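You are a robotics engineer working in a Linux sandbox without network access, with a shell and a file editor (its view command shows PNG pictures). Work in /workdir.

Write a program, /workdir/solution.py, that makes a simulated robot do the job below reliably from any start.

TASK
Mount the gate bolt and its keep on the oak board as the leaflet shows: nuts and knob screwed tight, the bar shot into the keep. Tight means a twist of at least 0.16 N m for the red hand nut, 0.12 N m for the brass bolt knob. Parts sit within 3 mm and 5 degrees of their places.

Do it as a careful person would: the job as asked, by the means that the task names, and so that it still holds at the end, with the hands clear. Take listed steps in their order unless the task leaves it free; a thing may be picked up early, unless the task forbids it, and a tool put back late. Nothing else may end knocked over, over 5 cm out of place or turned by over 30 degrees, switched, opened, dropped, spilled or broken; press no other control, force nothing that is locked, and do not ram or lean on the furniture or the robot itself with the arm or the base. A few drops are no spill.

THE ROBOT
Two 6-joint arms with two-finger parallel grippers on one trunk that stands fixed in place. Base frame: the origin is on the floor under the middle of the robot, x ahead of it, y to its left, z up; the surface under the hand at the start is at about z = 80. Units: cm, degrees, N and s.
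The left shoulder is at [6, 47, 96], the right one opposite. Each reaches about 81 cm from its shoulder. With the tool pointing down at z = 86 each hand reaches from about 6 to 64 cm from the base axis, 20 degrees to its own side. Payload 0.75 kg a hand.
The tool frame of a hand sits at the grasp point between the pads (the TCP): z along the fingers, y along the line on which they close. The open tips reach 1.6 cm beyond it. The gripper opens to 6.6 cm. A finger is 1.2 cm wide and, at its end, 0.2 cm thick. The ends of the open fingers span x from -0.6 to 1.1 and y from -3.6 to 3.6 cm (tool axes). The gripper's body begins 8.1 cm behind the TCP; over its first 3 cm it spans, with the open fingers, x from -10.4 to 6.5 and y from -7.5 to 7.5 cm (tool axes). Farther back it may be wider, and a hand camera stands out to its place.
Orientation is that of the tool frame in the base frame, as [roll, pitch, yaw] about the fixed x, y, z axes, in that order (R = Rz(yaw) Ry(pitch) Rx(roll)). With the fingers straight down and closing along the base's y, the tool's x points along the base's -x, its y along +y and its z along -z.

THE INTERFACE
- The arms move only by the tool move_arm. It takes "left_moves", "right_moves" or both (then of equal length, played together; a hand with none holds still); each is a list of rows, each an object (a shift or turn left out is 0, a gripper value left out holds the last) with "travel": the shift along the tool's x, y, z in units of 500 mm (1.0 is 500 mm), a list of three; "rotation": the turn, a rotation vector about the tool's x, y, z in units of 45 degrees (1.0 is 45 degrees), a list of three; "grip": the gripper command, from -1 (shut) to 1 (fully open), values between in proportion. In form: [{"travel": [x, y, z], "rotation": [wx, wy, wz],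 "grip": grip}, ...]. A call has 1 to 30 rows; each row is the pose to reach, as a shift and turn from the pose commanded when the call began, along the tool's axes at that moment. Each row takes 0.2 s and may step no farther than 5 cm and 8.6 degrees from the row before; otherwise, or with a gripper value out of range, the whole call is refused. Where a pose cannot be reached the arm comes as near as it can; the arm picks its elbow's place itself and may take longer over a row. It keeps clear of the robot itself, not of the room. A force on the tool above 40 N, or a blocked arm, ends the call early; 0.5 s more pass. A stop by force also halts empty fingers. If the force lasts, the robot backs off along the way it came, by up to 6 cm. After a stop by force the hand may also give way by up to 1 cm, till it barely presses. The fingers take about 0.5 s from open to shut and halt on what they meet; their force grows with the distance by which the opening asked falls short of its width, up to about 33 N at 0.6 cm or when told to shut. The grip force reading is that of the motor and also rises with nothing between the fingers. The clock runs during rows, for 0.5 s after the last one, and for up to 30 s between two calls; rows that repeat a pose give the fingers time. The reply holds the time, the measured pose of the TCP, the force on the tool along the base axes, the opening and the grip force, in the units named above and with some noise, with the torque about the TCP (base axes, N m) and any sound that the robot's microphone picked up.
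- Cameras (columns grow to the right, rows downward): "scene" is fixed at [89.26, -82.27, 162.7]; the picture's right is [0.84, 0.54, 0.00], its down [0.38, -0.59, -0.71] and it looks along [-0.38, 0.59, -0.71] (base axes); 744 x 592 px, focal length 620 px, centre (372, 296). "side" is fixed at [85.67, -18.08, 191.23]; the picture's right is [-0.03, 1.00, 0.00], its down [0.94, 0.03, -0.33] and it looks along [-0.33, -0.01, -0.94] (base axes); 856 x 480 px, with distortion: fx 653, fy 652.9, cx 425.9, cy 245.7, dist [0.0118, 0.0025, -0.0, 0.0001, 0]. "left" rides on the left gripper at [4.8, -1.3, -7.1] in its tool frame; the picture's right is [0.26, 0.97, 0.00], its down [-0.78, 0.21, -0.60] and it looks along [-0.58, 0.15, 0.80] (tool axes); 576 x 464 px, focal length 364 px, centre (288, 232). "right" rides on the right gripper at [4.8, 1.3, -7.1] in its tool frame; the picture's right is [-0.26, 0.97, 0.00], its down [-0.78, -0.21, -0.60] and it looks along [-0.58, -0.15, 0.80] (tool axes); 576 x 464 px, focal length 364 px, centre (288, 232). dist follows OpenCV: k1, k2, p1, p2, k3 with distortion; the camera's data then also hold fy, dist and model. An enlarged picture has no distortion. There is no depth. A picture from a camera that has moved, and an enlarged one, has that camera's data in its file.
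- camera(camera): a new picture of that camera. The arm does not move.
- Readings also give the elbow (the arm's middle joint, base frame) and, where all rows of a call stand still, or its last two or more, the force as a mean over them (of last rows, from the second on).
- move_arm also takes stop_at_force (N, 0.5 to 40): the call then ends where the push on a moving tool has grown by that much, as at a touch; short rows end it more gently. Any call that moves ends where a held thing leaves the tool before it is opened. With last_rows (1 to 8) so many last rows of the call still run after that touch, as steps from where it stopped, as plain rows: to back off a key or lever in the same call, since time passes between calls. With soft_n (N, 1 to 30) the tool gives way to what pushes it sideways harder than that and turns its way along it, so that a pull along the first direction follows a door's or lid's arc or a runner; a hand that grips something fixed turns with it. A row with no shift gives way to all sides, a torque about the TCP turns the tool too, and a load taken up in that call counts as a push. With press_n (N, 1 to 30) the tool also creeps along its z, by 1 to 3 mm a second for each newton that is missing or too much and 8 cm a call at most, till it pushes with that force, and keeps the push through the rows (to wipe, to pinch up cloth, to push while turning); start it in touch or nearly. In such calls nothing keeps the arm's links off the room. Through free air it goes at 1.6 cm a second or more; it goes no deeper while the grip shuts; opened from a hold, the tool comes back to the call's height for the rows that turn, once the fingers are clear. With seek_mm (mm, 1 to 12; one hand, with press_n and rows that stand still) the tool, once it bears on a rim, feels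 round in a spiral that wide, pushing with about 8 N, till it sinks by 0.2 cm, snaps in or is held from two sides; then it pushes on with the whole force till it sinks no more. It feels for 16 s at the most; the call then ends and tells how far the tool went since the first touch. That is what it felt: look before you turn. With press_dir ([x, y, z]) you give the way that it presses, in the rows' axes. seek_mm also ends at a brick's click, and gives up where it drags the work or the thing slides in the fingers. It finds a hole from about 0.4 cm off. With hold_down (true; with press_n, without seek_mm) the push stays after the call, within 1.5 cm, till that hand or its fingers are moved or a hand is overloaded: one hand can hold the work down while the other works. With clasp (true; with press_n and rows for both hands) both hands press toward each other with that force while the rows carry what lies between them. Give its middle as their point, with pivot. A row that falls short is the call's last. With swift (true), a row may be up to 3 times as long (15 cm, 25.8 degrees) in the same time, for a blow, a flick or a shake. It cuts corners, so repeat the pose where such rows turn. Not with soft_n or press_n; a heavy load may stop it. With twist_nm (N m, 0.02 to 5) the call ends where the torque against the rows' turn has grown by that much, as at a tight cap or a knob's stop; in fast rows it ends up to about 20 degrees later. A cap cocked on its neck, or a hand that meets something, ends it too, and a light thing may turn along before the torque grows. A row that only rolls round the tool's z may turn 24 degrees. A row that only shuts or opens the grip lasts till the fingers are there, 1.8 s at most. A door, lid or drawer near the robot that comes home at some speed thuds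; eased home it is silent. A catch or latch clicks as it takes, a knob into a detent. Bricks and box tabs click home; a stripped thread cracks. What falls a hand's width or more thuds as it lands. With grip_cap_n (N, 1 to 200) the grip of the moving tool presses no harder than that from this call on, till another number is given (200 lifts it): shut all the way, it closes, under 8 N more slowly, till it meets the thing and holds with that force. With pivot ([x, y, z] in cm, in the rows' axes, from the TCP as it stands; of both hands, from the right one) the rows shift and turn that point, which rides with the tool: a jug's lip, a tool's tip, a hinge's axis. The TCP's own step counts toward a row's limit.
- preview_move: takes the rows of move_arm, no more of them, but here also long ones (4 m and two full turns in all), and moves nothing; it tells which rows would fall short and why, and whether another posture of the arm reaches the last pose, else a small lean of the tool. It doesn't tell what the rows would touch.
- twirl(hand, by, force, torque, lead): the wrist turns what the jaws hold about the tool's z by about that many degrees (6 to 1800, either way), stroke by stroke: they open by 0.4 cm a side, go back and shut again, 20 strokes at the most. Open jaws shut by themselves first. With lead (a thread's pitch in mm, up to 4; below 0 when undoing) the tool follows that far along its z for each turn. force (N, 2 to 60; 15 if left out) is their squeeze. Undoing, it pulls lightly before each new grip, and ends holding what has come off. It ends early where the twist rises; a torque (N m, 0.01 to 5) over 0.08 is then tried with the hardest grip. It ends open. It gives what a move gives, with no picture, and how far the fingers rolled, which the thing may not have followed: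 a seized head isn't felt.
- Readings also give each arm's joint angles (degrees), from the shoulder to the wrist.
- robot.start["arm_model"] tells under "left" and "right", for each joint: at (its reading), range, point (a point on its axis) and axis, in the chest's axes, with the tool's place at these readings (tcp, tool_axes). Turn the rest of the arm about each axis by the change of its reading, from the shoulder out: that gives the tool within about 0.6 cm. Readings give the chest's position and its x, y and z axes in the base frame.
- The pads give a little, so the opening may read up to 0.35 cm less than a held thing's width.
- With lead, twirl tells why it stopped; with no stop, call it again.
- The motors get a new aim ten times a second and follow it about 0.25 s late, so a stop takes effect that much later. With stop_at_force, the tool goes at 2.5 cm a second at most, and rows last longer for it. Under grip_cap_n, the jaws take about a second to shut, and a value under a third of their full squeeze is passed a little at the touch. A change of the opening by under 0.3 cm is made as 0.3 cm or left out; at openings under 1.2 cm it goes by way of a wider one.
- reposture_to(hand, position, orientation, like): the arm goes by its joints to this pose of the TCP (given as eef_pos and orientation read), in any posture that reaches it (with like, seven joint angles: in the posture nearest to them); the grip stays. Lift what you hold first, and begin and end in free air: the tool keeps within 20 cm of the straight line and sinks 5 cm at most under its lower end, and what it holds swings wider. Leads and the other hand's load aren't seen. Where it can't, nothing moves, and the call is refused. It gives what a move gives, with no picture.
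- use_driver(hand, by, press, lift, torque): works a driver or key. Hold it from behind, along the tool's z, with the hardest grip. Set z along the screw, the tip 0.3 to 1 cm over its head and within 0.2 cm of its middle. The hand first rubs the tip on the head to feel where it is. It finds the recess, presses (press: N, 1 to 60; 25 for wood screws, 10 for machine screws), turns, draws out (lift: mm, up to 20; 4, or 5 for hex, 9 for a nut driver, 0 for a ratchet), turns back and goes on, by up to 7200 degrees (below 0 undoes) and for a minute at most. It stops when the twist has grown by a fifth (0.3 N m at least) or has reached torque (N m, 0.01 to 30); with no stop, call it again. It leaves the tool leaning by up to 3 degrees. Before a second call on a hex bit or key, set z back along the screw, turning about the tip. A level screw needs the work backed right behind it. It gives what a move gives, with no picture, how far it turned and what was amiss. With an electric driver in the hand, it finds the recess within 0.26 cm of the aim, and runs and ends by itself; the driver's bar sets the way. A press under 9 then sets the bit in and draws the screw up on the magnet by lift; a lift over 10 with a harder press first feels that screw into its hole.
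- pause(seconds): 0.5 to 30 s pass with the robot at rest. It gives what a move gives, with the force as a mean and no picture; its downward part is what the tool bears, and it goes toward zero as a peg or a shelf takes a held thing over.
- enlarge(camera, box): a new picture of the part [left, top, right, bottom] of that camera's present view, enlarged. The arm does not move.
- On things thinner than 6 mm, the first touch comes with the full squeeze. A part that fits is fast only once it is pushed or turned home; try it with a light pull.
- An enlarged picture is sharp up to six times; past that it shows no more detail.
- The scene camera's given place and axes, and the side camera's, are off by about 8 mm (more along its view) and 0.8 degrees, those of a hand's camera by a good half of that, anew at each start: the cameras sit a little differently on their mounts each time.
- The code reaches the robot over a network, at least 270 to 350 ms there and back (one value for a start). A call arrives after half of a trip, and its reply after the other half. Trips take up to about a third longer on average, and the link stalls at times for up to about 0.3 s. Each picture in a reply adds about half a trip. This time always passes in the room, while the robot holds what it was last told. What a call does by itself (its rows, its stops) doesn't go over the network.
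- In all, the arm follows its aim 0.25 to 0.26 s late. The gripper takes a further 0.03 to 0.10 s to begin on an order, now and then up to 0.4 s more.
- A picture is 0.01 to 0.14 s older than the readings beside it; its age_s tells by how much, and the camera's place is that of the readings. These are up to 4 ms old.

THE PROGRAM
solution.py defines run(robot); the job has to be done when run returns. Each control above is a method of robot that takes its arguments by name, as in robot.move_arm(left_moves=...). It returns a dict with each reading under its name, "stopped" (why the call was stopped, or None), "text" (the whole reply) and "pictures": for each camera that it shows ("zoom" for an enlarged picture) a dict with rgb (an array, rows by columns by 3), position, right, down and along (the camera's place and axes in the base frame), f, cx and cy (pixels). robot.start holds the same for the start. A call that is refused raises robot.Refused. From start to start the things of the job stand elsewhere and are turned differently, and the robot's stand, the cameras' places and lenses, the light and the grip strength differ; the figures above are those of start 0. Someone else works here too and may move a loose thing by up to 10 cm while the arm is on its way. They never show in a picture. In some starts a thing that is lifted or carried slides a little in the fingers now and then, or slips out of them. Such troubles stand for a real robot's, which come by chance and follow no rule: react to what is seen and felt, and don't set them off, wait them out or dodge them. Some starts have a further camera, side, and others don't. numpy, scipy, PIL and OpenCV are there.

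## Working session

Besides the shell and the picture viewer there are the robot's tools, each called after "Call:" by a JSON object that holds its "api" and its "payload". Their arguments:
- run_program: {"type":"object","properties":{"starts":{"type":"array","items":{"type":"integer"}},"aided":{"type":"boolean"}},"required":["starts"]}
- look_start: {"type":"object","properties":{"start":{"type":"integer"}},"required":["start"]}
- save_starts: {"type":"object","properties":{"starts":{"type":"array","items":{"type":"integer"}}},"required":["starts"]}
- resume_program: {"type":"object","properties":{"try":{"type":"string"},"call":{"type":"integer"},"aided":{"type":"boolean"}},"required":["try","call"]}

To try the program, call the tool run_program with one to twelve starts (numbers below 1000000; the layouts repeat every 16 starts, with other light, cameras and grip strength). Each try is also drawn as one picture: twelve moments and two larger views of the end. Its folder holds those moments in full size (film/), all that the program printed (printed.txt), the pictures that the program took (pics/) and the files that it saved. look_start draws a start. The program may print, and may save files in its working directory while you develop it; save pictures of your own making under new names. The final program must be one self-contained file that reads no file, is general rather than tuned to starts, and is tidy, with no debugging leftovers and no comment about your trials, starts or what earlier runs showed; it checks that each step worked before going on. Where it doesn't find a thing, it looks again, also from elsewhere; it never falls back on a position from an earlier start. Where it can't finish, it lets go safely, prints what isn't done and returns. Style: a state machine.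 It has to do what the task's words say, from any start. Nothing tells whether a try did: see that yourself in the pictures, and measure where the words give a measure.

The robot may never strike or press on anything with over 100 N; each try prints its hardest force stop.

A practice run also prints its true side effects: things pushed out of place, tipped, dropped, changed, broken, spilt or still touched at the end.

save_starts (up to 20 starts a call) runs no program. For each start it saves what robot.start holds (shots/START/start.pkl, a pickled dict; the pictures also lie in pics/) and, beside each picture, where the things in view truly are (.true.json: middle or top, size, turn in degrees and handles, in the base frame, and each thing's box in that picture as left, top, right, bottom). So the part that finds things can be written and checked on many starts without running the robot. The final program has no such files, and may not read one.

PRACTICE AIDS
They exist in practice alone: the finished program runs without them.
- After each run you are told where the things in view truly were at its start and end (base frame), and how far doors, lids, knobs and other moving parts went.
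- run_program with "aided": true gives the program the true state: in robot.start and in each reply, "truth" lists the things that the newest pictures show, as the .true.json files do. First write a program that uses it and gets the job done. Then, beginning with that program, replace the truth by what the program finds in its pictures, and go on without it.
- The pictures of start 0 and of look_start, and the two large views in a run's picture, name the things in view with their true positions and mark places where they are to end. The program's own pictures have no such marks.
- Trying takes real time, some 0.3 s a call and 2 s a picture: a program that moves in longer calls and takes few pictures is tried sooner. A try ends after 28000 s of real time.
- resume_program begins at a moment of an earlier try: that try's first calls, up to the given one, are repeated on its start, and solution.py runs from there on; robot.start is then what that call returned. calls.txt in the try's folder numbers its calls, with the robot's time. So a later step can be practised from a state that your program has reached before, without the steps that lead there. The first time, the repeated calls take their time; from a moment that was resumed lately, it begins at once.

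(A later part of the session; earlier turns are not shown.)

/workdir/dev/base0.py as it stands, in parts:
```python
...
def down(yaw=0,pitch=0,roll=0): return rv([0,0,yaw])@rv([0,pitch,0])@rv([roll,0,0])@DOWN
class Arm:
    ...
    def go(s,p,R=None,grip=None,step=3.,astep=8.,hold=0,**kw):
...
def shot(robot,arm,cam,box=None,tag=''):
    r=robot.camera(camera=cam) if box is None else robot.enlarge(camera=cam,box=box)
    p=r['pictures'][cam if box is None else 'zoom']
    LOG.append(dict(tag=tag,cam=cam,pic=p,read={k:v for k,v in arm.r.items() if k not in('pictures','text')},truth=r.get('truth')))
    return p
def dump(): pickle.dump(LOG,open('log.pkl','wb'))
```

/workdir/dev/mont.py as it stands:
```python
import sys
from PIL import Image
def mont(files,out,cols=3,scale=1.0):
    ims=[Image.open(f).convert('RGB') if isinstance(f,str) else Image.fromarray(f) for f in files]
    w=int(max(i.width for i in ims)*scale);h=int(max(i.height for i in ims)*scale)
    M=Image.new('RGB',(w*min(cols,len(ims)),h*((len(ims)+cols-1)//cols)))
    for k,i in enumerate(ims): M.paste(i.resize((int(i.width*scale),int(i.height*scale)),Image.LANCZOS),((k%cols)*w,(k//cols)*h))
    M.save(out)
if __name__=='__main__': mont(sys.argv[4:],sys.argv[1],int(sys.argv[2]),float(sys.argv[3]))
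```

Call:
{"api": "run_program", "payload": {"starts": [0], "aided": true}}

```text
start 0: the program ran to its end; ended at 190 s after 196 calls; force stops 0; side effects: none; picture: runs/004_start0/film.png
truly, at the start (base frame, cm): bolt plate middle [40.2, 26.5, 82.7], turned -90.0 degrees; bolt keep middle [30.4, 26.0, 81.9], turned 18.0 degrees; square steel bar middle [50.3, 22.1, 80.6], turned -74.0 degrees; red hand nut middle [32.4, 15.9, 82.3], turned 136.0 degrees; red hand nut middle [37.8, -1.9, 81.4], turned -179.0 degrees; red hand nut middle [43.6, 11.9, 82.3], turned 64.0 degrees; brass bolt knob middle [50.4, 9.4, 81.2], turned 22.0 degrees; gate bolt parts board middle [37.2, 17.5, 80.9], turned -90.0 degrees; oak sample board middle [40.0, -15.0, 82.4], turned -90.0 degrees; twenty-two millimetre spanner middle [53.8, -3.9, 80.4], turned -88.0 degrees; blue padlock shackle middle [62.5, 22.5, 80.6], slid to 0.95 (shut 0.0, open 0.9); blue padlock middle [66.3, 24.2, 80.9], turned -65.0 degrees; blue padlock key middle [68.2, 25.1, 80.9], turned -65.0 degrees
truly, at the end (base frame, cm): bolt plate middle [40.2, 26.5, 82.7], turned -90.0 degrees; bolt keep middle [30.4, 26.0, 81.9], turned 18.0 degrees; square steel bar middle [50.3, 22.1, 80.6], turned -74.0 degrees; red hand nut middle [32.4, 15.9, 82.3], turned 136.0 degrees; red hand nut middle [37.8, -1.9, 81.4], turned -179.0 degrees; red hand nut middle [43.6, 11.9, 82.3], turned 64.0 degrees; brass bolt knob middle [50.4, 9.4, 81.2], turned 22.0 degrees; oak sample board middle [40.0, -15.0, 82.4], turned -90.0 degrees; gate bolt parts board middle [37.2, 17.5, 80.9], turned -90.0 degrees; twenty-four millimetre spanner middle [54.6, -31.5, 80.5], turned 91.0 degrees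; twenty-two millimetre spanner middle [53.8, -3.9, 80.4], turned -88.0 degrees; gate bolt leaflet middle [37.7, -52.7, 93.3], turned -93.0 degrees; blue padlock shackle middle [62.5, 22.5, 80.6], slid to 0.95 (shut 0.0, open 0.9); blue padlock middle [66.3, 24.2, 80.9], turned -65.0 degrees; blue padlock key middle [68.2, 25.1, 80.9], turned -65.0 degrees
truly, parts that move: blue padlock shackle slides from 0 (shut) to 9 (open) mm: 9.5 at the start, 9.5 to 9.5 on the way, 9.5 at the end; small padlock shackle slides from 0 (shut) to 8 (open) mm: 8 at the start, 8 to 8 on the way, 8 at the end; big padlock shackle slides from 0 (shut) to 11 (open) mm: 10.5 at the start, 10.5 to 10.5 on the way, 10.5 at the end
(array([-0.18,  0.1 ,  0.51]), array([ 0.5, -0.1, -0.1]))
(array([-0.9 ,  0.96,  5.63]), array([ -2.5,   1.3, 100.9]))
(array([-0.94,  0.93,  5.63]), array([ -2.2,   1.3, 101.5]))
(array([-0.95,  0.92,  5.57]), array([ -2.2,   1.3, 101.3]))
(array([-1.23,  0.99,  6.44]), array([ -1.7,  -0.3, 101.1]))
(array([-1.07,  0.85,  6.42]), array([-2.40e+00, -1.00e-01,  1.01e+02]))
(array([-1.07,  1.06,  5.66]), array([ -1.5,   1.6, 101.1]))
1 6.59 0.2
0.5 4.99 0.0
0 3.31 0.0
-0.5 1.6 0.2
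-1 0.0 25.7
```

```bash
cd /workdir/runs/004_start0; python3 -c "
import pickle,numpy as np
np.set_printoptions(precision=2,suppress=True,linewidth=200)
D=pickle.load(open('steps.pkl','rb'))
for i,(ax,c,p,w,f,q) in enumerate(D):
    if i%2==0: print(ax,c-[38,-18,92],p-[38,-18,92],w,f,q)
L=pickle.load(open('log.pkl','rb'))
import sys;sys.path.insert(0,'/workdir/dev')
from mont import mont
mont([np.ascontiguousarray(l['pic']['rgb'][::-1,::-1]) for l in L if l['tag']=='leaf']+[l['pic']['rgb'] for l in L if l['tag']=='hand'],'/tmp/m.png',3,0.85)
"; ls -la --time-style=full-iso . pics | sed -n '2,14p'; ls -la --time-style=full-iso pics | tail -1
```

```text
0 [ 0.15 -0.    0.  ] [-0.12  0.04  0.31] [ 0.4 -0.  -0.1] [-4.1, -2.8, 1.8] [42.2, 17.9, 0.0, 92.4, 0.4, 69.4, 42.1]
0 [ 0.45 -0.    0.  ] [0.17 0.03 0.1 ] [ 0.3  0.2 -0.1] [-7.1, -5.3, -2.0] [41.9, 18.6, 0.0, 91.8, 0.4, 69.6, 41.9]
0 [ 0.75 -0.    0.  ] [ 0.47 -0.01  0.12] [ 0.3  0.2 -0. ] [-6.3, -4.7, -1.0] [41.6, 18.9, 0.0, 91.3, 0.4, 69.8, 41.5]
0 [ 1.05 -0.    0.  ] [0.81 0.02 0.1 ] [ 0.3  0.2 -0.1] [-6.6, -5.7, -1.1] [41.3, 19.4, 0.0, 90.6, 0.4, 70.0, 41.2]
0 [ 0.75 -0.    0.  ] [0.83 0.03 0.1 ] [ 0.3  0.2 -0.1] [1.1, 1.0, 2.0] [41.3, 19.4, 0.0, 90.5, 0.4, 70.0, 41.2]
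0 [ 0.45 -0.    0.  ] [ 0.48  0.05 -0.12] [ 0.1  0.5 -0.1] [5.4, 3.5, 1.2] [41.7, 19.4, 0.0, 91.0, 0.4, 69.9, 41.5]
0 [ 0.15 -0.    0.  ] [ 0.2  -0.06 -0.45] [-0.2  0.8 -0.1] [7.5, 6.0, 0.2] [41.8, 19.4, 0.0, 91.7, 0.4, 69.7, 41.7]
0 [-0.15 -0.    0.  ] [-0.2  -0.01 -0.6 ] [-0.4  0.9 -0.1] [8.1, 8.3, -1.8] [42.2, 19.2, 0.0, 92.4, 0.4, 69.5, 42.1]
0 [-0.45 -0.    0.  ] [-0.29 -0.01 -0.58] [-0.3  0.9 -0.1] [8.6, 7.4, -1.3] [42.3, 19.0, 0.0, 92.6, 0.4, 69.3, 42.2]
0 [-0.75 -0.    0.  ] [-0.74 -0.03 -0.58] [-0.4  0.9 -0.1] [7.5, 6.8, -1.4] [42.6, 18.4, 0.0, 93.5, 0.4, 69.1, 42.5]
0 [-1.05 -0.    0.  ] [-0.94 -0.05 -0.54] [-0.3  0.9 -0.1] [8.5, 6.5, -0.6] [42.8, 18.0, 0.0, 94.0, 0.4, 68.9, 42.7]
0 [-0.75 -0.    0.  ] [-0.95  0.   -0.52] [-0.2  0.8 -0.1] [-1.6, -0.2, -2.6] [42.9, 18.0, 0.0, 94.0, 0.4, 68.7, 42.7]
0 [-0.45 -0.    0.  ] [-0.73 -0.06 -0.34] [-0.1  0.6 -0.1] [-3.0, -2.5, -3.2] [42.6, 18.0, 0.0, 93.7, 0.4, 68.9, 42.5]
0 [-0.15 -0.    0.  ] [-0.43  0.07 -0.02] [ 0.2  0.3 -0.1] [-5.0, -4.8, -1.4] [42.5, 18.0, 0.0, 93.0, 0.4, 69.1, 42.4]
1 [0.   0.15 0.  ] [-0.12  0.07  0.2 ] [ 0.4  0.2 -0.2] [-6.5, -5.2, -1.6] [42.2, 18.1, 0.0, 92.3, 0.4, 69.5, 42.1]
1 [0.   0.45 0.  ] [-0.13  0.23  0.15] [ 0.3  0.2 -0.1] [-6.3, -6.7, -0.7] [42.4, 18.4, 0.0, 92.0, 0.4, 69.6, 42.3]
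1 [0.   0.75 0.  ] [-0.11  0.62  0.09] [ 0.3  0.2 -0.1] [-6.2, -6.4, -1.5] [42.7, 18.9, 0.0, 91.4, 0.4, 69.7, 42.6]
1 [0.   1.05 0.  ] [-0.15  0.92  0.08] [ 0.4  0.2 -0. ] [-5.5, -5.6, -1.0] [43.0, 19.2, 0.0, 90.9, 0.4, 69.8, 42.9]
1 [0.   0.75 0.  ] [-0.13  0.94  0.08] [ 0.4  0.2 -0.1] [1.1, 1.8, 1.5] [43.0, 19.3, 0.0, 90.8, 0.4, 69.9, 42.9]
1 [0.   0.45 0.  ] [ 0.01  0.71 -0.01] [ 0.3  0.3 -0.1] [3.7, 3.7, 0.7] [42.7, 19.3, 0.0, 90.9, 0.4, 69.9, 42.6]
1 [0.   0.15 0.  ] [-0.01  0.27 -0.26] [-0.1  0.7 -0.2] [5.7, 5.8, 0.1] [42.3, 19.3, 0.0, 91.5, 0.4, 69.8, 42.2]
1 [ 0.   -0.15  0.  ] [-0.04 -0.03 -0.54] [-0.3  0.9 -0.2] [7.8, 7.1, -1.0] [42.0, 19.2, 0.0, 92.1, 0.4, 69.5, 41.9]
1 [ 0.   -0.45  0.  ] [-0.02 -0.34 -0.53] [-0.3  0.9 -0.1] [8.1, 8.0, -1.0] [41.7, 18.9, 0.0, 92.6, 0.4, 69.4, 41.6]
1 [ 0.   -0.75  0.  ] [-0.1  -0.62 -0.57] [-0.4  1.  -0.1] [7.9, 7.4, -1.3] [41.5, 18.6, 0.0, 93.2, 0.4, 69.2, 41.3]
1 [ 0.   -1.05  0.  ] [-0.14 -0.88 -0.54] [-0.3  0.9 -0.1] [7.4, 7.2, -0.8] [41.2, 18.2, 0.0, 93.8, 0.5, 69.0, 41.1]
1 [ 0.   -0.75  0.  ] [-0.15 -0.84 -0.51] [-0.2  0.8 -0.1] [-1.6, -1.5, -3.2] [41.3, 18.1, 0.0, 93.9, 0.5, 68.9, 41.1]
1 [ 0.   -0.45  0.  ] [-0.14 -0.62 -0.32] [ 0.   0.7 -0.1] [-3.4, -3.6, -2.9] [41.5, 18.1, 0.0, 93.5, 0.5, 69.0, 41.4]
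1 [ 0.   -0.15  0.  ] [-0.03 -0.23  0.06] [ 0.3  0.2 -0.1] [-5.6, -6.1, -1.2] [41.8, 18.1, 0.0, 92.7, 0.5, 69.2, 41.7]
2 [ 0.   -0.    0.15] [-0.08 -0.1   0.17] [ 0.3  0.3 -0.2] [-4.8, -5.2, -1.7] [42.0, 18.1, 0.0, 92.4, 0.5, 69.6, 41.9]
2 [ 0.   -0.    0.45] [-0.09 -0.07  0.3 ] [ 0.1  0.4 -0.1] [-3.9, -3.7, -1.3] [42.0, 18.1, 0.0, 92.1, 0.5, 70.0, 41.9]
2 [ 0.   -0.    0.75] [-0.14 -0.13  0.41] [ 0.   0.6 -0.1] [-1.9, -2.8, -2.3] [42.0, 18.1, 0.0, 91.9, 0.5, 70.5, 41.9]
2 [ 0.   -0.    1.05] [-0.17 -0.16  0.57] [-0.2  0.8 -0.1] [-1.3, -1.2, -3.5] [42.0, 18.1, 0.0, 91.6, 0.5, 71.0, 41.9]
2 [ 0.   -0.    0.75] [-0.12 -0.11  0.63] [-0.1  0.7 -0.1] [-1.0, 0.3, -1.0] [42.0, 18.1, 0.0, 91.5, 0.5, 71.0, 41.9]
2 [ 0.   -0.    0.45] [0.02 0.02 0.63] [ 0.3  0.3 -0.1] [-1.0, -0.3, 1.2] [42.0, 18.1, 0.0, 91.5, 0.5, 70.5, 41.9]
2 [ 0.   -0.    0.15] [0.08 0.05 0.48] [ 0.5  0.1 -0.1] [3.0, 1.7, 2.9] [42.0, 18.1, 0.0, 91.8, 0.5, 69.9, 41.9]
2 [ 0.   -0.   -0.15] [0.   0.   0.25] [ 0.5  0.1 -0.1] [1.4, 1.3, 3.7] [42.0, 18.1, 0.0, 92.2, 0.5, 69.5, 41.9]
2 [ 0.   -0.   -0.45] [0.01 0.11 0.08] [ 0.5 -0.  -0.1] [0.2, -0.6, 2.9] [42.1, 18.3, 0.0, 92.3, 0.5, 69.1, 42.0]
2 [ 0.   -0.   -0.75] [ 0.08  0.16 -0.2 ] [ 0.6 -0.1 -0.1] [0.2, -0.5, 2.9] [42.1, 18.6, 0.0, 92.5, 0.5, 68.5, 42.0]
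2 [ 0.   -0.   -1.05] [ 0.01  0.08 -0.53] [ 0.6 -0.1 -0.2] [0.1, -0.2, 3.1] [42.1, 18.6, 0.0, 93.1, 0.5, 67.9, 42.0]
2 [ 0.   -0.   -0.75] [-0.06  0.03 -0.55] [ 0.4  0.1 -0.2] [-1.7, -1.6, 0.7] [42.1, 18.6, 0.0, 93.1, 0.5, 68.1, 42.0]
2 [ 0.   -0.   -0.45] [-0.11 -0.03 -0.55] [ 0.3  0.3 -0.2] [-3.7, -1.8, -0.8] [42.1, 18.6, 0.0, 93.1, 0.5, 68.4, 42.0]
2 [ 0.   -0.   -0.15] [-0.18 -0.08 -0.39] [ 0.   0.6 -0.2] [-2.8, -2.4, -2.7] [42.1, 18.7, 0.0, 92.7, 0.5, 69.1, 42.0]
total 62368
drwxr-xr-x 4 agent agent     4096 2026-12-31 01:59:16.474665934 +0000 .
drwxr-xr-x 5 agent agent     4096 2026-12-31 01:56:30.122657981 +0000 ..
-rw-r--r-- 1 agent agent     3748 1970-01-01 00:00:00.000000000 +0000 calls.txt
drwxr-xr-x 2 agent agent     4096 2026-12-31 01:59:16.338665927 +0000 film
-rw-r--r-- 1 agent agent  1448477 1970-01-01 00:00:00.000000000 +0000 film.png
-rw-r--r-- 1 agent agent 62361287 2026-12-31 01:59:09.186665586 +0000 log.pkl
drwxr-xr-x 2 agent agent     4096 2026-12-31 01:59:09.019948844 +0000 pics
-rw-r--r-- 1 agent agent      496 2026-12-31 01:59:06.730665468 +0000 printed.txt
-rw-r--r-- 1 agent agent     3125 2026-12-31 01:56:30.130117090 +0000 solution.py
-rw-r--r-- 1 agent agent    22382 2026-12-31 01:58:12.538404430 +0000 steps.pkl

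pics:
-rw-r--r-- 1 agent agent 700314 1970-01-01 00:00:00.000000000 +0000 226_zoom.png
```

View /tmp/m.png

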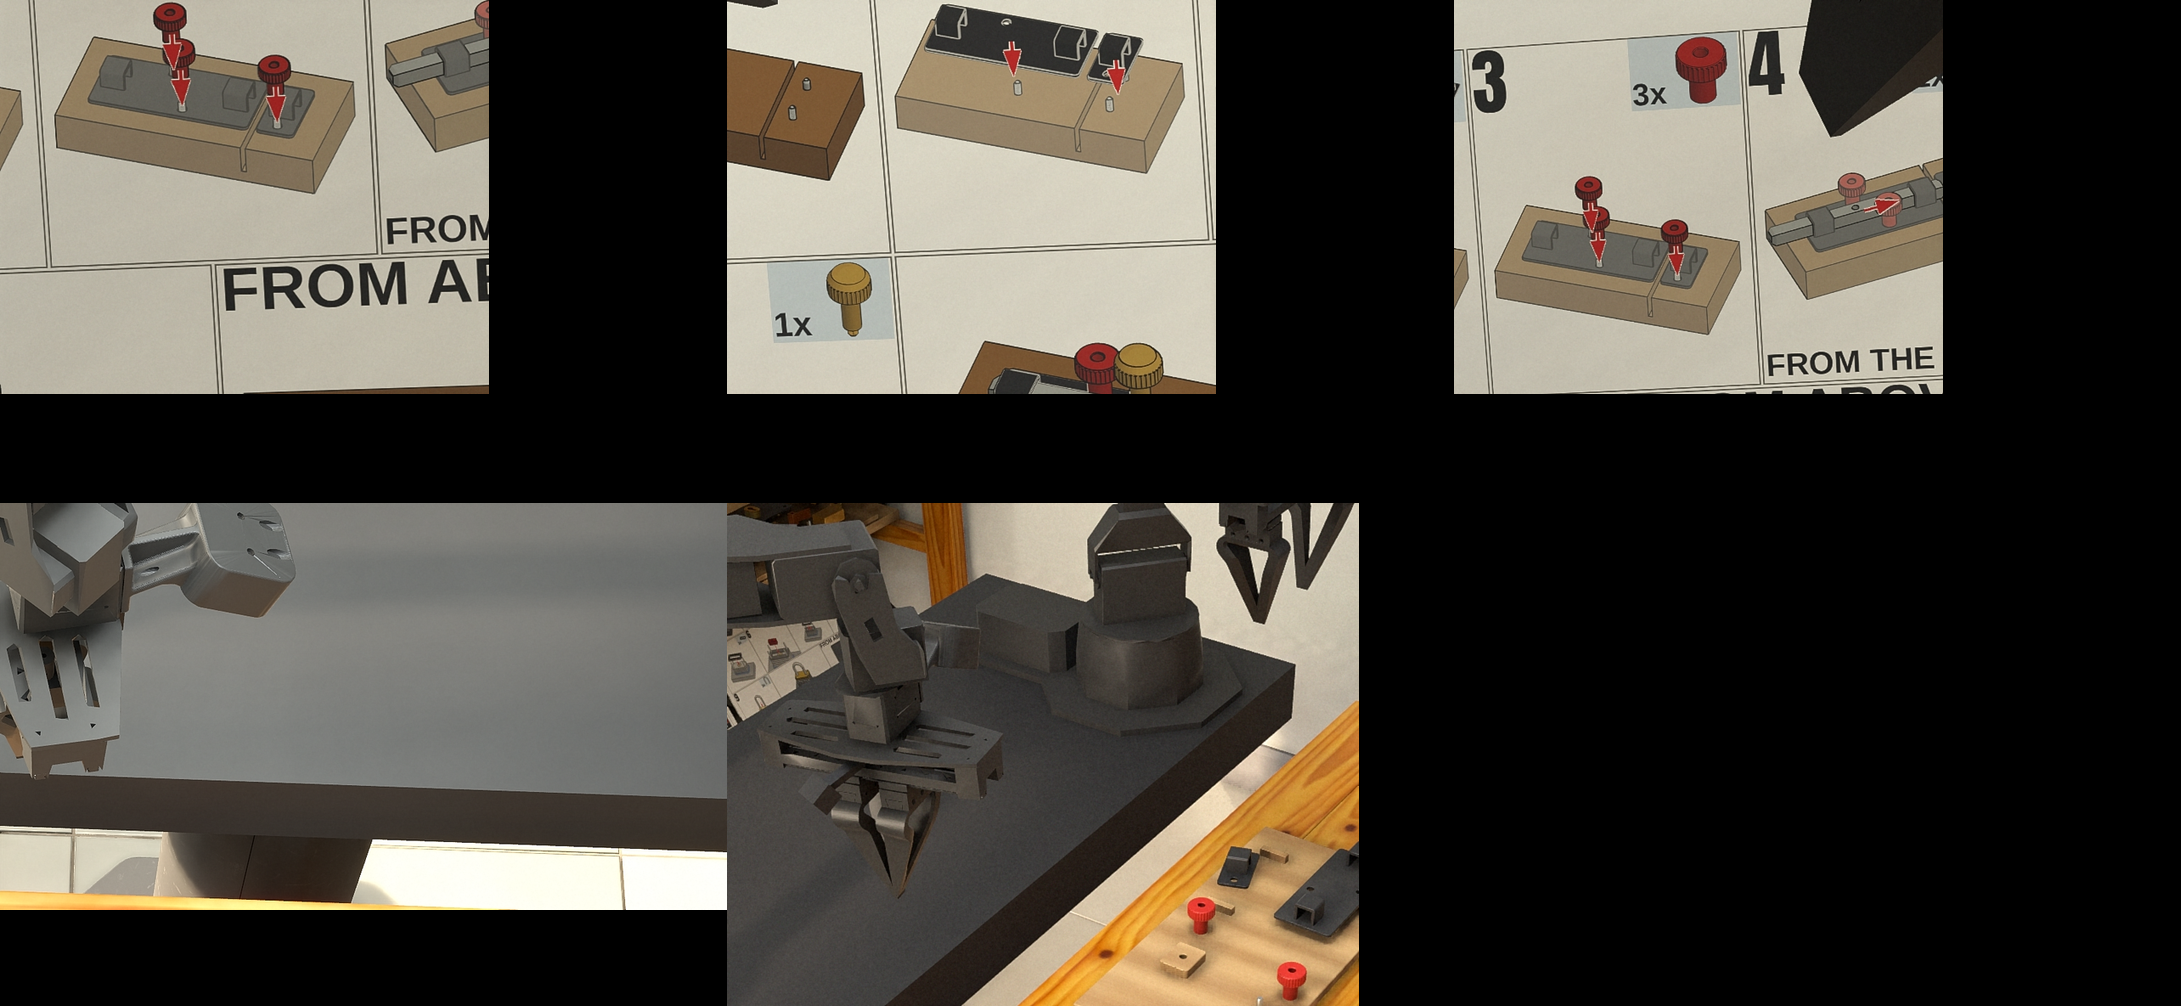

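```bash
cd /workdir; cat > /tmp/e.py <<'E'
def look(robot,cam,P,half,tag):
    p=robot.start['pictures'][cam]
    d=np.array(P)-p['position'];z=d@p['along'];u=d@p['right']/z*p['f']+p['cx'];v=d@p['down']/z*p['f']+p['cy']
    H,W=p['rgb'].shape[:2];h=max(half/z*p['f'],W/12)
    return [int(u-h),int(v-h*H/W),int(u+h),int(v+h*H/W)]
def run(robot):
    A=Arm(robot,'right');L=Arm(robot,'left')
    A.go([14,-28,116],down());L.go([14,32,116],down())
    T=robot.start['truth']
    for t in T:
        if t['name'] in('bolt plate','bolt keep','square steel bar','brass bolt knob','oak sample board','gate bolt parts board'):
            for cam in('scene','side'):
                try: shot(robot,A,cam,look(robot,cam,t['centre'],max(t['size'])/2*1.25,''),t['name'])
                except Exception as e: print(e)
    dump()
E
cat dev/base0.py /tmp/e.py > solution.py
```

```text
(no output)
```

Call:
{"api": "run_program", "payload": {"starts": [0,4], "aided": true}}

```text
start 0: the program ran to its end; ended at 11 s after 14 calls; force stops 0; side effects: none; picture: runs/005_start0/film.png
truly, at the start (base frame, cm): bolt plate middle [40.2, 26.5, 82.7], turned -90.0 degrees; bolt keep middle [30.4, 26.0, 81.9], turned 18.0 degrees; square steel bar middle [50.3, 22.1, 80.6], turned -74.0 degrees; red hand nut middle [32.4, 15.9, 82.3], turned 136.0 degrees; red hand nut middle [37.8, -1.9, 81.4], turned -179.0 degrees; red hand nut middle [43.6, 11.9, 82.3], turned 64.0 degrees; brass bolt knob middle [50.4, 9.4, 81.2], turned 22.0 degrees; gate bolt parts board middle [37.2, 17.5, 80.9], turned -90.0 degrees; oak sample board middle [40.0, -15.0, 82.4], turned -90.0 degrees; twenty-two millimetre spanner middle [53.8, -3.9, 80.4], turned -88.0 degrees;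 blue padlock shackle middle [62.5, 22.5, 80.6], slid to 0.95 (shut 0.0, open 0.9); blue padlock middle [66.3, 24.2, 80.9], turned -65.0 degrees; blue padlock key middle [68.2, 25.1, 80.9], turned -65.0 degrees
truly, at the end (base frame, cm): bolt plate middle [40.2, 26.5, 82.7], turned -90.0 degrees; bolt keep middle [30.4, 26.0, 81.9], turned 18.0 degrees; square steel bar middle [50.3, 22.1, 80.6], turned -74.0 degrees; red hand nut middle [32.4, 15.9, 82.3], turned 136.0 degrees; red hand nut middle [37.8, -1.9, 81.4], turned -179.0 degrees; red hand nut middle [43.6, 11.9, 82.3], turned 64.0 degrees; brass bolt knob middle [50.4, 9.4, 81.2], turned 22.0 degrees; gate bolt leaflet middle [37.7, -52.7, 93.3], turned -93.0 degrees; gate bolt parts board middle [37.2, 17.5, 80.9], turned -90.0 degrees; oak sample board middle [40.0, -15.0, 82.4], turned -90.0 degrees
truly, parts that move: blue padlock shackle slides from 0 (shut) to 9 (open) mm: 9.5 at the start, 9.5 to 9.5 on the way, 9.5 at the end

start 4: the program ran to its end; ended at 12 s after 14 calls; force stops 0; side effects: none; picture: runs/005_start4/film.png
truly, at the start (base frame, cm): bolt plate middle [54.4, 12.5, 81.5], turned -111.0 degrees; bolt keep middle [54.6, -18.8, 81.0], turned -85.0 degrees; square steel bar middle [30.4, 9.0, 80.6], turned 94.0 degrees; red hand nut middle [45.2, -1.3, 82.3], turned -47.0 degrees; red hand nut middle [31.2, -7.7, 81.4], turned 12.0 degrees; red hand nut middle [53.8, -0.7, 81.4], turned 85.0 degrees; brass bolt knob middle [32.3, -13.4, 81.2], turned 23.0 degrees; oak sample board middle [45.0, -30.0, 82.4], turned -90.0 degrees; gate bolt parts board middle [42.0, 0.5, 80.9], turned -90.0 degrees; twenty-two millimetre spanner middle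 [58.8, -18.9, 80.4], turned -88.0 degrees; twenty-four millimetre spanner middle [59.6, -46.5, 80.5], turned 91.0 degrees; small padlock shackle middle [74.6, -28.2, 85.2], slid to 0.8 (shut 0.0, open 0.8); small padlock middle [74.6, -28.2, 81.6], turned 145.0 degrees
truly, at the end (base frame, cm): bolt plate middle [54.4, 12.5, 81.5], turned -111.0 degrees; bolt keep middle [54.6, -18.8, 81.0], turned -85.0 degrees; square steel bar middle [30.4, 9.0, 80.6], turned 94.0 degrees; red hand nut middle [45.2, -1.3, 82.3], turned -47.0 degrees; red hand nut middle [31.2, -7.7, 81.4], turned 12.0 degrees; red hand nut middle [53.8, -0.7, 81.4], turned 85.0 degrees; brass bolt knob middle [32.3, -13.4, 81.2], turned 23.0 degrees
truly, parts that move: small padlock shackle slides from 0 (shut) to 8 (open) mm: 8 at the start, 8 to 8 on the way, 8 at the end
```

```bash
cd /workdir; python3 -c "
import pickle,numpy as np,sys
sys.path.insert(0,'dev')
from mont import mont
L=pickle.load(open('runs/005_start0/log.pkl','rb'))+pickle.load(open('runs/005_start4/log.pkl','rb'))
print([(i,l['tag'],l['cam']) for i,l in enumerate(L)])
mont([L[i]['pic']['rgb'] for i in (6,7,2,14,18,12)],'/tmp/m.png',3,0.75)
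"; ls -la --time-style=full-iso runs/005*/log.pkl runs/005*/solution.py
```

```text
[(0, 'bolt plate', 'scene'), (1, 'bolt plate', 'side'), (2, 'bolt keep', 'scene'), (3, 'bolt keep', 'side'), (4, 'square steel bar', 'scene'), (5, 'square steel bar', 'side'), (6, 'brass bolt knob', 'scene'), (7, 'brass bolt knob', 'side'), (8, 'gate bolt parts board', 'scene'), (9, 'gate bolt parts board', 'side'), (10, 'oak sample board', 'scene'), (11, 'oak sample board', 'side'), (12, 'bolt plate', 'scene'), (13, 'bolt plate', 'side'), (14, 'bolt keep', 'scene'), (15, 'bolt keep', 'side'), (16, 'square steel bar', 'scene'), (17, 'square steel bar', 'side'), (18, 'brass bolt knob', 'scene'), (19, 'brass bolt knob', 'side'), (20, 'oak sample board', 'scene'), (21, 'oak sample board', 'side'), (22, 'gate bolt parts board', 'scene'), (23, 'gate bolt parts board', 'side')]
-rw-r--r-- 1 agent agent 15335173 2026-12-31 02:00:28.026669355 +0000 runs/005_start0/log.pkl
-rw-r--r-- 1 agent agent     2526 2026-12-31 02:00:12.186368270 +0000 runs/005_start0/solution.py
-rw-r--r-- 1 agent agent 15328992 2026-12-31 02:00:27.746669341 +0000 runs/005_start4/log.pkl
-rw-r--r-- 1 agent agent     2526 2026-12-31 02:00:13.205699328 +0000 runs/005_start4/solution.py
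```

View /tmp/m.png

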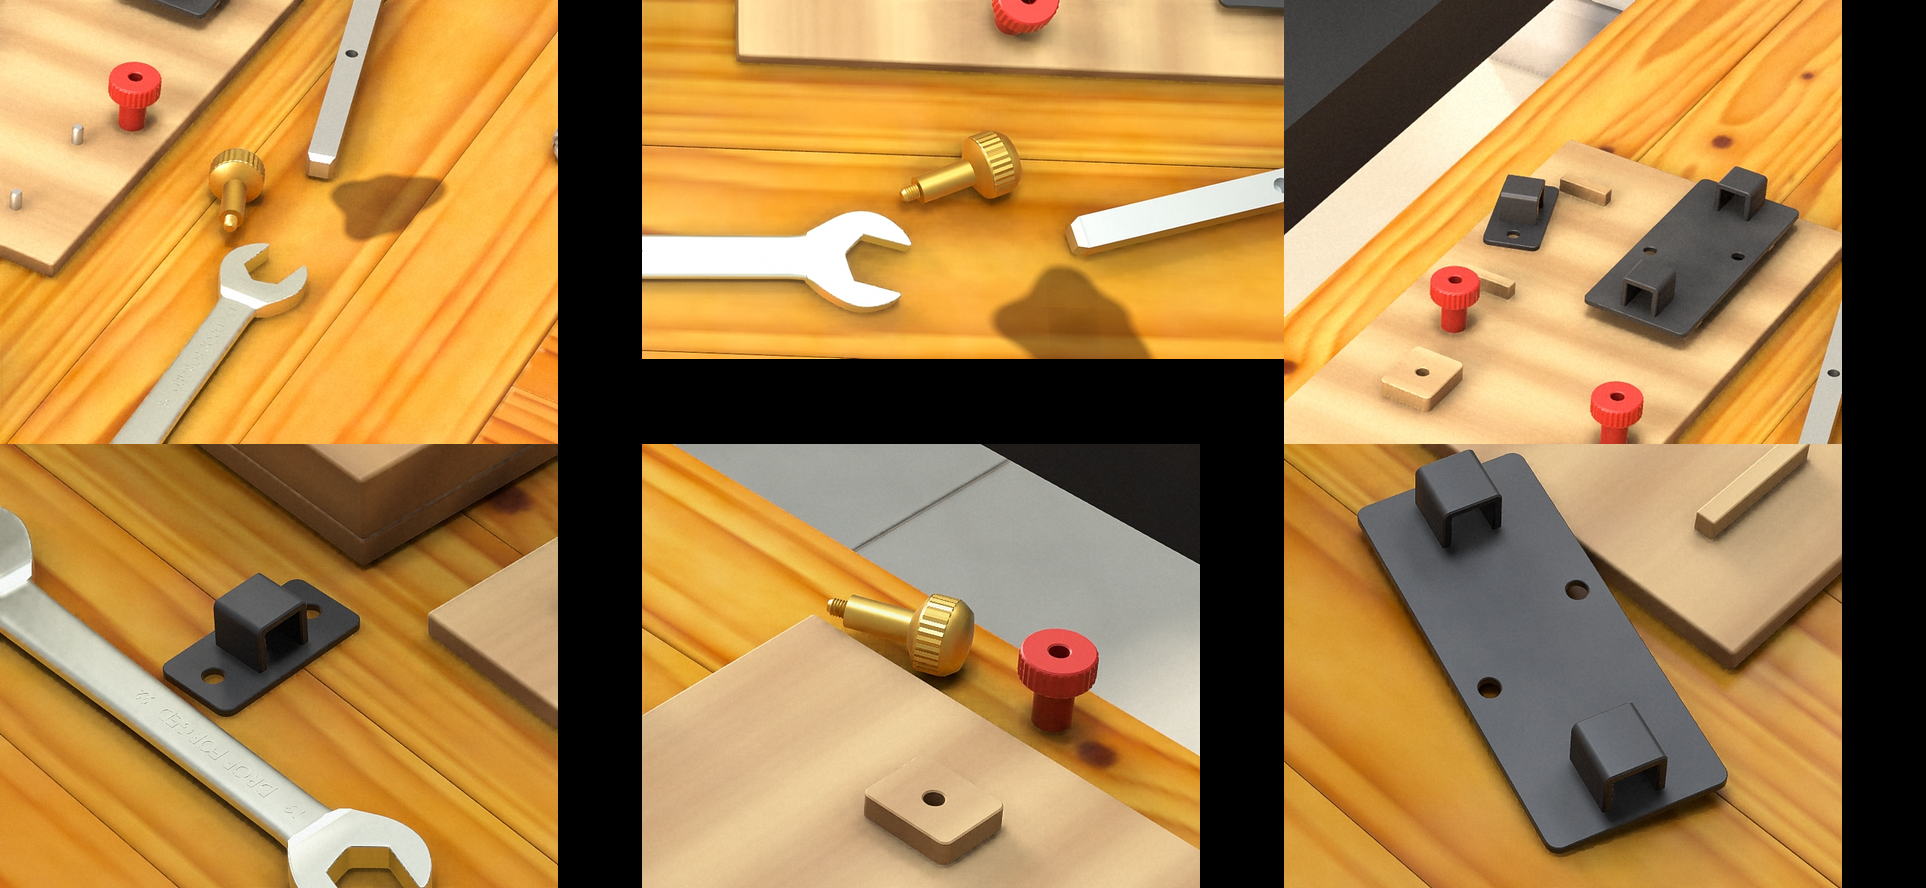

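```bash
cd /workdir; cat > dev/sfm.py <<'E'
import pickle,numpy as np,cv2,sys
from scipy.spatial.transform import Rotation as Rot
from scipy.optimize import least_squares
from scipy.sparse import lil_matrix
np.set_printoptions(precision=2,suppress=True,linewidth=200)
L=[l for l in pickle.load(open(sys.argv[1],'rb')) if l['tag'].startswith(('pose','step'))]
L=[l for i,l in enumerate(L) if l['tag']=='pose' or i%2==0]
def camR(p):
    R=np.stack([p['right'],p['down'],p['along']],1);u,_,v=np.linalg.svd(R);return u@v
sift=cv2.SIFT_create(contrastThreshold=0.015)
F=[]
k=10
for l in L:
    p=l['pic'];R=camR(p);c=p['position']
    X,Y=np.meshgrid(20+np.arange(70*k)/k,-50+np.arange(80*k)/k)
    P=(np.stack([X,Y,np.full_like(X,80)],-1)-c)@R
    z=np.maximum(P[...,2],1e-3)
    u=(P[...,0]/z*p['f']+p['cx']-.5).astype('f4');v=(P[...,1]/z*p['f']+p['cy']-.5).astype('f4')
    im=cv2.remap(p['rgb'],u,v,cv2.INTER_CUBIC)
    m=cv2.erode(((im[...,0].astype(int)-im[...,2]>45)|(im.min(2)>150)).astype('u1'),np.ones((9,9)))
    m[z>45]=0
    kp,de=sift.detectAndCompute(cv2.cvtColor(im,cv2.COLOR_RGB2GRAY),m)
    xy=np.array([q.pt for q in kp]).astype('f4')
    uv=np.stack([cv2.remap(u,xy[None,:,0],xy[None,:,1],1)[0],cv2.remap(v,xy[None,:,0],xy[None,:,1],1)[0]],1)+.5
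    F.append((xy,uv,de))
bf=cv2.BFMatcher();M=[]
for i in range(len(L)):
    for j in range(i):
        mm=[a for a,b in bf.knnMatch(F[i][2],F[j][2],k=2) if a.distance<.8*b.distance]
        a=np.array([m.queryIdx for m in mm]);b=np.array([m.trainIdx for m in mm])
        if len(a)<12:continue
        ok=np.linalg.norm(F[i][0][a]-F[j][0][b],axis=1)<60;a=a[ok];b=b[ok]
        if len(a)<12:continue
        H,inl=cv2.findHomography(F[i][0][a],F[j][0][b],cv2.RANSAC,1.2)
        if H is None or inl.sum()<12:continue
        idx=np.flatnonzero(inl[:,0]);idx=np.random.permutation(idx)[:25]
        for t in idx:M.append((i,j,*F[i][1][a[t]],*F[j][1][b[t]]))
M=np.array(M);I=M[:,0].astype(int);J=M[:,1].astype(int);print(len(L),len(M))
R0=np.array([camR(l['pic']) for l in L]);C0=np.array([l['pic']['position'] for l in L])
def ray(uv):return np.c_[(uv-[288,232])/364.2,np.ones(len(uv))]
a=ray(M[:,2:4]);b=ray(M[:,4:6])
def res(x):
    x=x.reshape(-1,6);R=Rot.from_rotvec(np.radians(x[:,3:])).as_matrix()@R0;C=C0+x[:,:3]
    d=np.einsum('nij,nj->ni',R[I],a);P=C[I]+d*((80-C[I,2])/d[:,2])[:,None]
    q=np.einsum('nji,nj->ni',R[J],P-C[J]);e=(q[:,:2]/q[:,2:]-b[:,:2])*364
    return np.r_[e.ravel(),(x*[.3,.3,.3,.02,.02,.02]).ravel()]
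S=lil_matrix((2*len(M)+6*len(L),6*len(L)))
for n in range(len(M)):
    S[2*n:2*n+2,6*I[n]:6*I[n]+6]=1;S[2*n:2*n+2,6*J[n]:6*J[n]+6]=1
for n in range(6*len(L)):S[2*len(M)+n,n]=1
x=np.zeros(6*len(L))
for sc in(5,.5):
  for it in range(12):
    r=res(x);Jm=np.stack([(res(x+1e-4*e)-r)/1e-4 for e in np.eye(len(x))],1)
    w=1/(1+(r/sc)**2);w[2*len(M):]=1
    x-=np.linalg.solve(Jm.T@(Jm*w[:,None]),Jm.T@(w*r))
print(np.median(abs(res(x)[:2*len(M)])))
x=x.reshape(-1,6);out=[]
for n,l in enumerate(L):
    R=Rot.from_rotvec(np.radians(x[n,3:])).as_matrix();tcp=np.array(l['read']['right_eef_pos'])
    dt=C0[n]+x[n,:3]+R@(tcp-C0[n])-tcp
    print(l['tag'],((I==n)|(J==n)).sum(),l['read']['right_joint angles'],'rot',x[n,3:],'tcp',dt)
    out.append((l['read'],R0[n],C0[n],R@R0[n],C0[n]+x[n,:3],((I==n)|(J==n)).sum()))
pickle.dump(out,open('/tmp/sfm.pkl','wb'))
E
time python3 dev/sfm.py runs/004_start0/log.pkl
```

```text
45 10452
0.23107268911562162
step0 632 [42.2, 17.9, 0.0, 92.4, 0.4, 69.4, 42.1] rot [ 0.94 -1.03  0.04] tcp [-0.13  0.28  0.06]
step4 640 [41.6, 18.9, 0.0, 91.3, 0.4, 69.8, 41.5] rot [ 0.96 -1.02  0.04] tcp [-0.14  0.25  0.06]
step8 631 [41.3, 19.4, 0.0, 90.5, 0.4, 70.0, 41.2] rot [ 0.95 -1.02  0.08] tcp [-0.13  0.24  0.08]
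step12 640 [41.8, 19.4, 0.0, 91.7, 0.4, 69.7, 41.7] rot [ 0.97 -1.02  0.06] tcp [-0.11  0.26  0.08]
step16 634 [42.3, 19.0, 0.0, 92.6, 0.4, 69.3, 42.2] rot [ 1.01 -0.97  0.04] tcp [-0.12  0.28  0.12]
step20 633 [42.8, 18.0, 0.0, 94.0, 0.4, 68.9, 42.7] rot [ 0.98 -1.01  0.05] tcp [-0.11  0.31  0.03]
step24 627 [42.6, 18.0, 0.0, 93.7, 0.4, 68.9, 42.5] rot [ 0.98 -1.02  0.07] tcp [-0.1   0.29  0.07]
step28 618 [42.2, 18.1, 0.0, 92.3, 0.4, 69.5, 42.1] rot [ 0.98 -0.99  0.04] tcp [-0.11  0.25  0.07]
step32 631 [42.7, 18.9, 0.0, 91.4, 0.4, 69.7, 42.6] rot [ 0.99 -0.98  0.06] tcp [-0.14  0.25  0.06]
step36 618 [43.0, 19.3, 0.0, 90.8, 0.4, 69.9, 42.9] rot [ 0.95 -0.99  0.02] tcp [-0.12  0.28  0.05]
step40 636 [42.3, 19.3, 0.0, 91.5, 0.4, 69.8, 42.2] rot [ 0.96 -1.01  0.05] tcp [-0.1   0.25  0.04]
step44 637 [41.7, 18.9, 0.0, 92.6, 0.4, 69.4, 41.6] rot [ 0.95 -1.01  0.06] tcp [-0.12  0.27  0.09]
step48 632 [41.2, 18.2, 0.0, 93.8, 0.5, 69.0, 41.1] rot [ 0.95 -1.03  0.06] tcp [-0.15  0.3   0.08]
step52 615 [41.5, 18.1, 0.0, 93.5, 0.5, 69.0, 41.4] rot [ 0.95 -1.01  0.06] tcp [-0.09  0.25  0.08]
step56 631 [42.0, 18.1, 0.0, 92.4, 0.5, 69.6, 41.9] rot [ 0.96 -1.01  0.03] tcp [-0.12  0.27  0.06]
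step60 645 [42.0, 18.1, 0.0, 91.9, 0.5, 70.5, 41.9] rot [ 0.99 -1.02  0.08] tcp [-0.11  0.22  0.04]
step64 630 [42.0, 18.1, 0.0, 91.5, 0.5, 71.0, 41.9] rot [ 0.97 -1.02  0.06] tcp [-0.13  0.26  0.06]
step68 629 [42.0, 18.1, 0.0, 91.8, 0.5, 69.9, 41.9] rot [ 0.99 -1.01  0.09] tcp [-0.11  0.23  0.07]
step72 632 [42.1, 18.3, 0.0, 92.3, 0.5, 69.1, 42.0] rot [ 0.94 -1.    0.05] tcp [-0.15  0.24  0.06]
step76 636 [42.1, 18.6, 0.0, 93.1, 0.5, 67.9, 42.0] rot [ 0.94 -1.    0.01] tcp [-0.12  0.27  0.08]
step80 640 [42.1, 18.6, 0.0, 93.1, 0.5, 68.4, 42.0] rot [ 0.95 -1.02  0.02] tcp [-0.11  0.27  0.08]
pose 31 [43.1, 21.5, 0.0, 75.6, 0.4, 82.5, 122.7] rot [ 1.74 -0.73  0.13] tcp [0.5  1.11 0.08]
pose 593 [43.1, 22.0, 0.0, 74.7, 0.4, 83.3, 83.5] rot [ 1.27 -0.97  0.05] tcp [-0.05  0.82 -0.04]
pose 663 [43.1, 22.1, 0.0, 74.6, 0.4, 83.3, 43.5] rot [ 0.98 -1.03  0.14] tcp [-0.17  0.19 -0.08]
pose 701 [43.1, 22.1, 0.0, 74.4, 0.3, 83.5, 3.3] rot [ 0.65 -1.41  0.11] tcp [ 0.13 -0.22 -0.19]
pose 478 [43.1, 22.2, 0.0, 74.4, 0.3, 83.5, -36.6] rot [ 0.57 -1.68  0.1 ] tcp [ 0.62 -0.42 -0.11]
pose 144 [43.1, 22.2, 0.0, 74.3, 0.2, 83.5, -76.5] rot [ 0.71 -2.02  0.04] tcp [ 1.1  -0.2  -0.04]
pose 233 [43.2, 23.1, 0.0, 79.3, 0.4, 77.0, -175.3] rot [-4.05 -0.12  0.2 ] tcp [ 0.09 -0.4   0.09]
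pose 258 [43.6, 23.2, 0.0, 79.4, -0.1, 77.0, -175.3] rot [-3.97 -0.09 -0.01] tcp [ 0.1  -0.42  0.13]
pose 258 [43.6, 23.3, 0.0, 79.4, -0.2, 77.0, -175.3] rot [-3.86 -0.18 -0.05] tcp [ 0.06 -0.44  0.12]
pose 267 [43.8, 23.3, 0.0, 79.5, -0.3, 76.9, -175.3] rot [-3.86 -0.28 -0.05] tcp [ 0.06 -0.45  0.15]
pose 257 [43.9, 23.3, 0.0, 79.6, -0.3, 76.7, -175.3] rot [-3.79 -0.36 -0.1 ] tcp [ 0.04 -0.5   0.16]
pose 265 [44.0, 23.3, 0.0, 79.7, -0.4, 76.7, -175.3] rot [-3.81 -0.42 -0.14] tcp [ 0.02 -0.49  0.18]
pose 260 [44.5, 23.3, 0.0, 79.7, -0.9, 76.7, -175.3] rot [-3.87 -0.49 -0.12] tcp [-0.04 -0.46  0.18]
pose 265 [44.6, 23.3, 0.0, 79.7, -1.0, 76.7, -175.2] rot [-3.83 -0.25 -0.18] tcp [ 0.06 -0.46  0.14]
pose 268 [44.7, 23.3, 0.0, 79.7, -1.0, 76.7, -175.2] rot [-3.76 -0.36 -0.23] tcp [ 0.03 -0.49  0.16]
pose 272 [44.8, 23.3, 0.0, 79.7, -1.1, 76.7, -175.3] rot [-3.86 -0.26 -0.14] tcp [ 0.03 -0.47  0.1 ]
pose 236 [45.2, 23.3, 0.0, 79.7, -1.7, 76.6, -175.3] rot [-3.71 -0.54 -0.27] tcp [-0.08 -0.48  0.12]
pose 237 [45.3, 23.3, 0.0, 79.7, -1.7, 76.6, -175.3] rot [-3.72 -0.25 -0.27] tcp [ 0.01 -0.46  0.1 ]
pose 184 [40.4, 16.8, 0.0, 76.8, 10.8, 79.9, -61.9] rot [ 0.63 -2.27 -0.37] tcp [ 0.96 -0.48 -0.27]
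pose 191 [34.4, 12.9, 0.0, 85.9, 26.7, 71.4, -73.7] rot [ 0.51 -2.55 -1.05] tcp [ 1.1  -0.65 -0.49]
pose 145 [28.8, 11.4, 0.0, 94.1, 44.7, 66.7, -88.3] rot [ 0.38 -2.84 -1.49] tcp [ 1.31 -0.88 -0.96]
pose 607 [50.8, 28.5, 0.0, 57.4, -13.4, 103.2, -52.3] rot [ 0.69 -1.29  0.53] tcp [ 0.83 -0.23 -0.12]
pose 112 [41.5, 36.3, 0.0, 44.7, 8.9, 115.7, -56.7] rot [ 1.26 -2.72 -0.07] tcp [ 0.65 -0.51 -0.1 ]
pose 712 [51.1, 11.6, 0.0, 85.6, -15.0, 69.2, -46.7] rot [ 0.34 -1.52  0.3 ] tcp [ 0.64 -0.3   0.1 ]
real	0m24.024s
user	0m27.845s
sys	0m1.811s
```

```bash
cd /workdir; cat > dev/geo.py <<'E'
import numpy as np, cv2
from scipy.spatial.transform import Rotation


def rot(v):
    """Rotation matrix of a rotation vector in degrees."""
    return Rotation.from_rotvec(np.radians(np.asarray(v, float))).as_matrix()


def rotvec(R):
    return np.degrees(Rotation.from_matrix(R).as_rotvec())


def unit(v):
    return v / np.linalg.norm(v, axis=-1, keepdims=True)


def pose(R=None, p=(0, 0, 0)):
    T = np.eye(4)
    if R is not None:
        T[:3, :3] = R
    T[:3, 3] = p
    return T


def inv(T):
    return pose(T[:3, :3].T, -T[:3, :3].T @ T[:3, 3])


def apply(T, P):
    return np.asarray(P, float) @ T[:3, :3].T + T[:3, 3]


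class View:
    def __init__(self, picture):
        self.rgb = picture["rgb"]
        u, _, v = np.linalg.svd(np.stack([picture["right"], picture["down"], picture["along"]], 1))
        self.T = pose(u @ v, picture["position"])
        self.f, self.c = picture["f"], np.array([picture["cx"], picture["cy"]]) - 0.5
        self.size = np.array(self.rgb.shape[1::-1])

    def project(self, P):
        Q = (np.asarray(P, float) - self.T[:3, 3]) @ self.T[:3, :3]
        return Q[..., :2] / np.maximum(Q[..., 2:], 1e-3) * self.f + self.c

    def rays(self, uv):
        xy = (np.asarray(uv, float) - self.c) / self.f
        return np.concatenate([xy, np.ones_like(xy[..., :1])], -1) @ self.T[:3, :3].T

    def on_level(self, uv, z):
        d = self.rays(uv)
        return self.T[:3, 3] + d * ((z - self.T[2, 3]) / d[..., 2:])
E
cat > /tmp/r.py <<'E'
import pickle,sys,glob,json
sys.path.insert(0,'dev')
from geo import *
from mont import mont
L=pickle.load(open('runs/005_start0/log.pkl','rb'))+pickle.load(open('runs/005_start4/log.pkl','rb'))
def rect(i,c,yaw,z,w,h,k=60):
    v=View(L[i]['pic']);X,Y=np.meshgrid(np.arange(-w*k,w*k)/k,-np.arange(-h*k,h*k)/k)
    P=apply(pose(rot([0,0,yaw]),[c[0],c[1],z]),np.stack([X,Y,0*X],-1))
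    uv=v.project(P).astype('f4');im=cv2.remap(v.rgb,uv[...,0],uv[...,1],cv2.INTER_CUBIC)
    im=(255*(im/255.)**.6).astype('u1')
    for a in range(-int(w),int(w)+1): im[::4,min(int((a+w)*k),im.shape[1]-1)]=(0,255,255)
    for a in range(-int(h),int(h)+1): im[min(int((a+h)*k),im.shape[0]-1),::4]=(0,255,255)
    return im
a=rect(1,(40.2,26.5),-90,82.0,8,5);b=rect(3,(30.4,26),18,81.2,5,5)
c=rect(11,(40,-15),-90,83.6,13,7);d=rect(7,(50.4,9.4),22,81.2,4,4,100)
im=np.zeros((1440,2360,3),'u1');im[:600,:960]=a;im[:600,960:1560]=b;im[600:,:1560]=c;im[:800,1560:]=d
im[800:1400,1560:2160]=rect(15,(54.6,-18.8),-85,80.3,5,5)
cv2.imwrite('/tmp/m.png',cv2.resize(im[...,::-1],None,fx=.75,fy=.75,interpolation=cv2.INTER_AREA))
E
python3 /tmp/r.py
```

```text
(no output)
```

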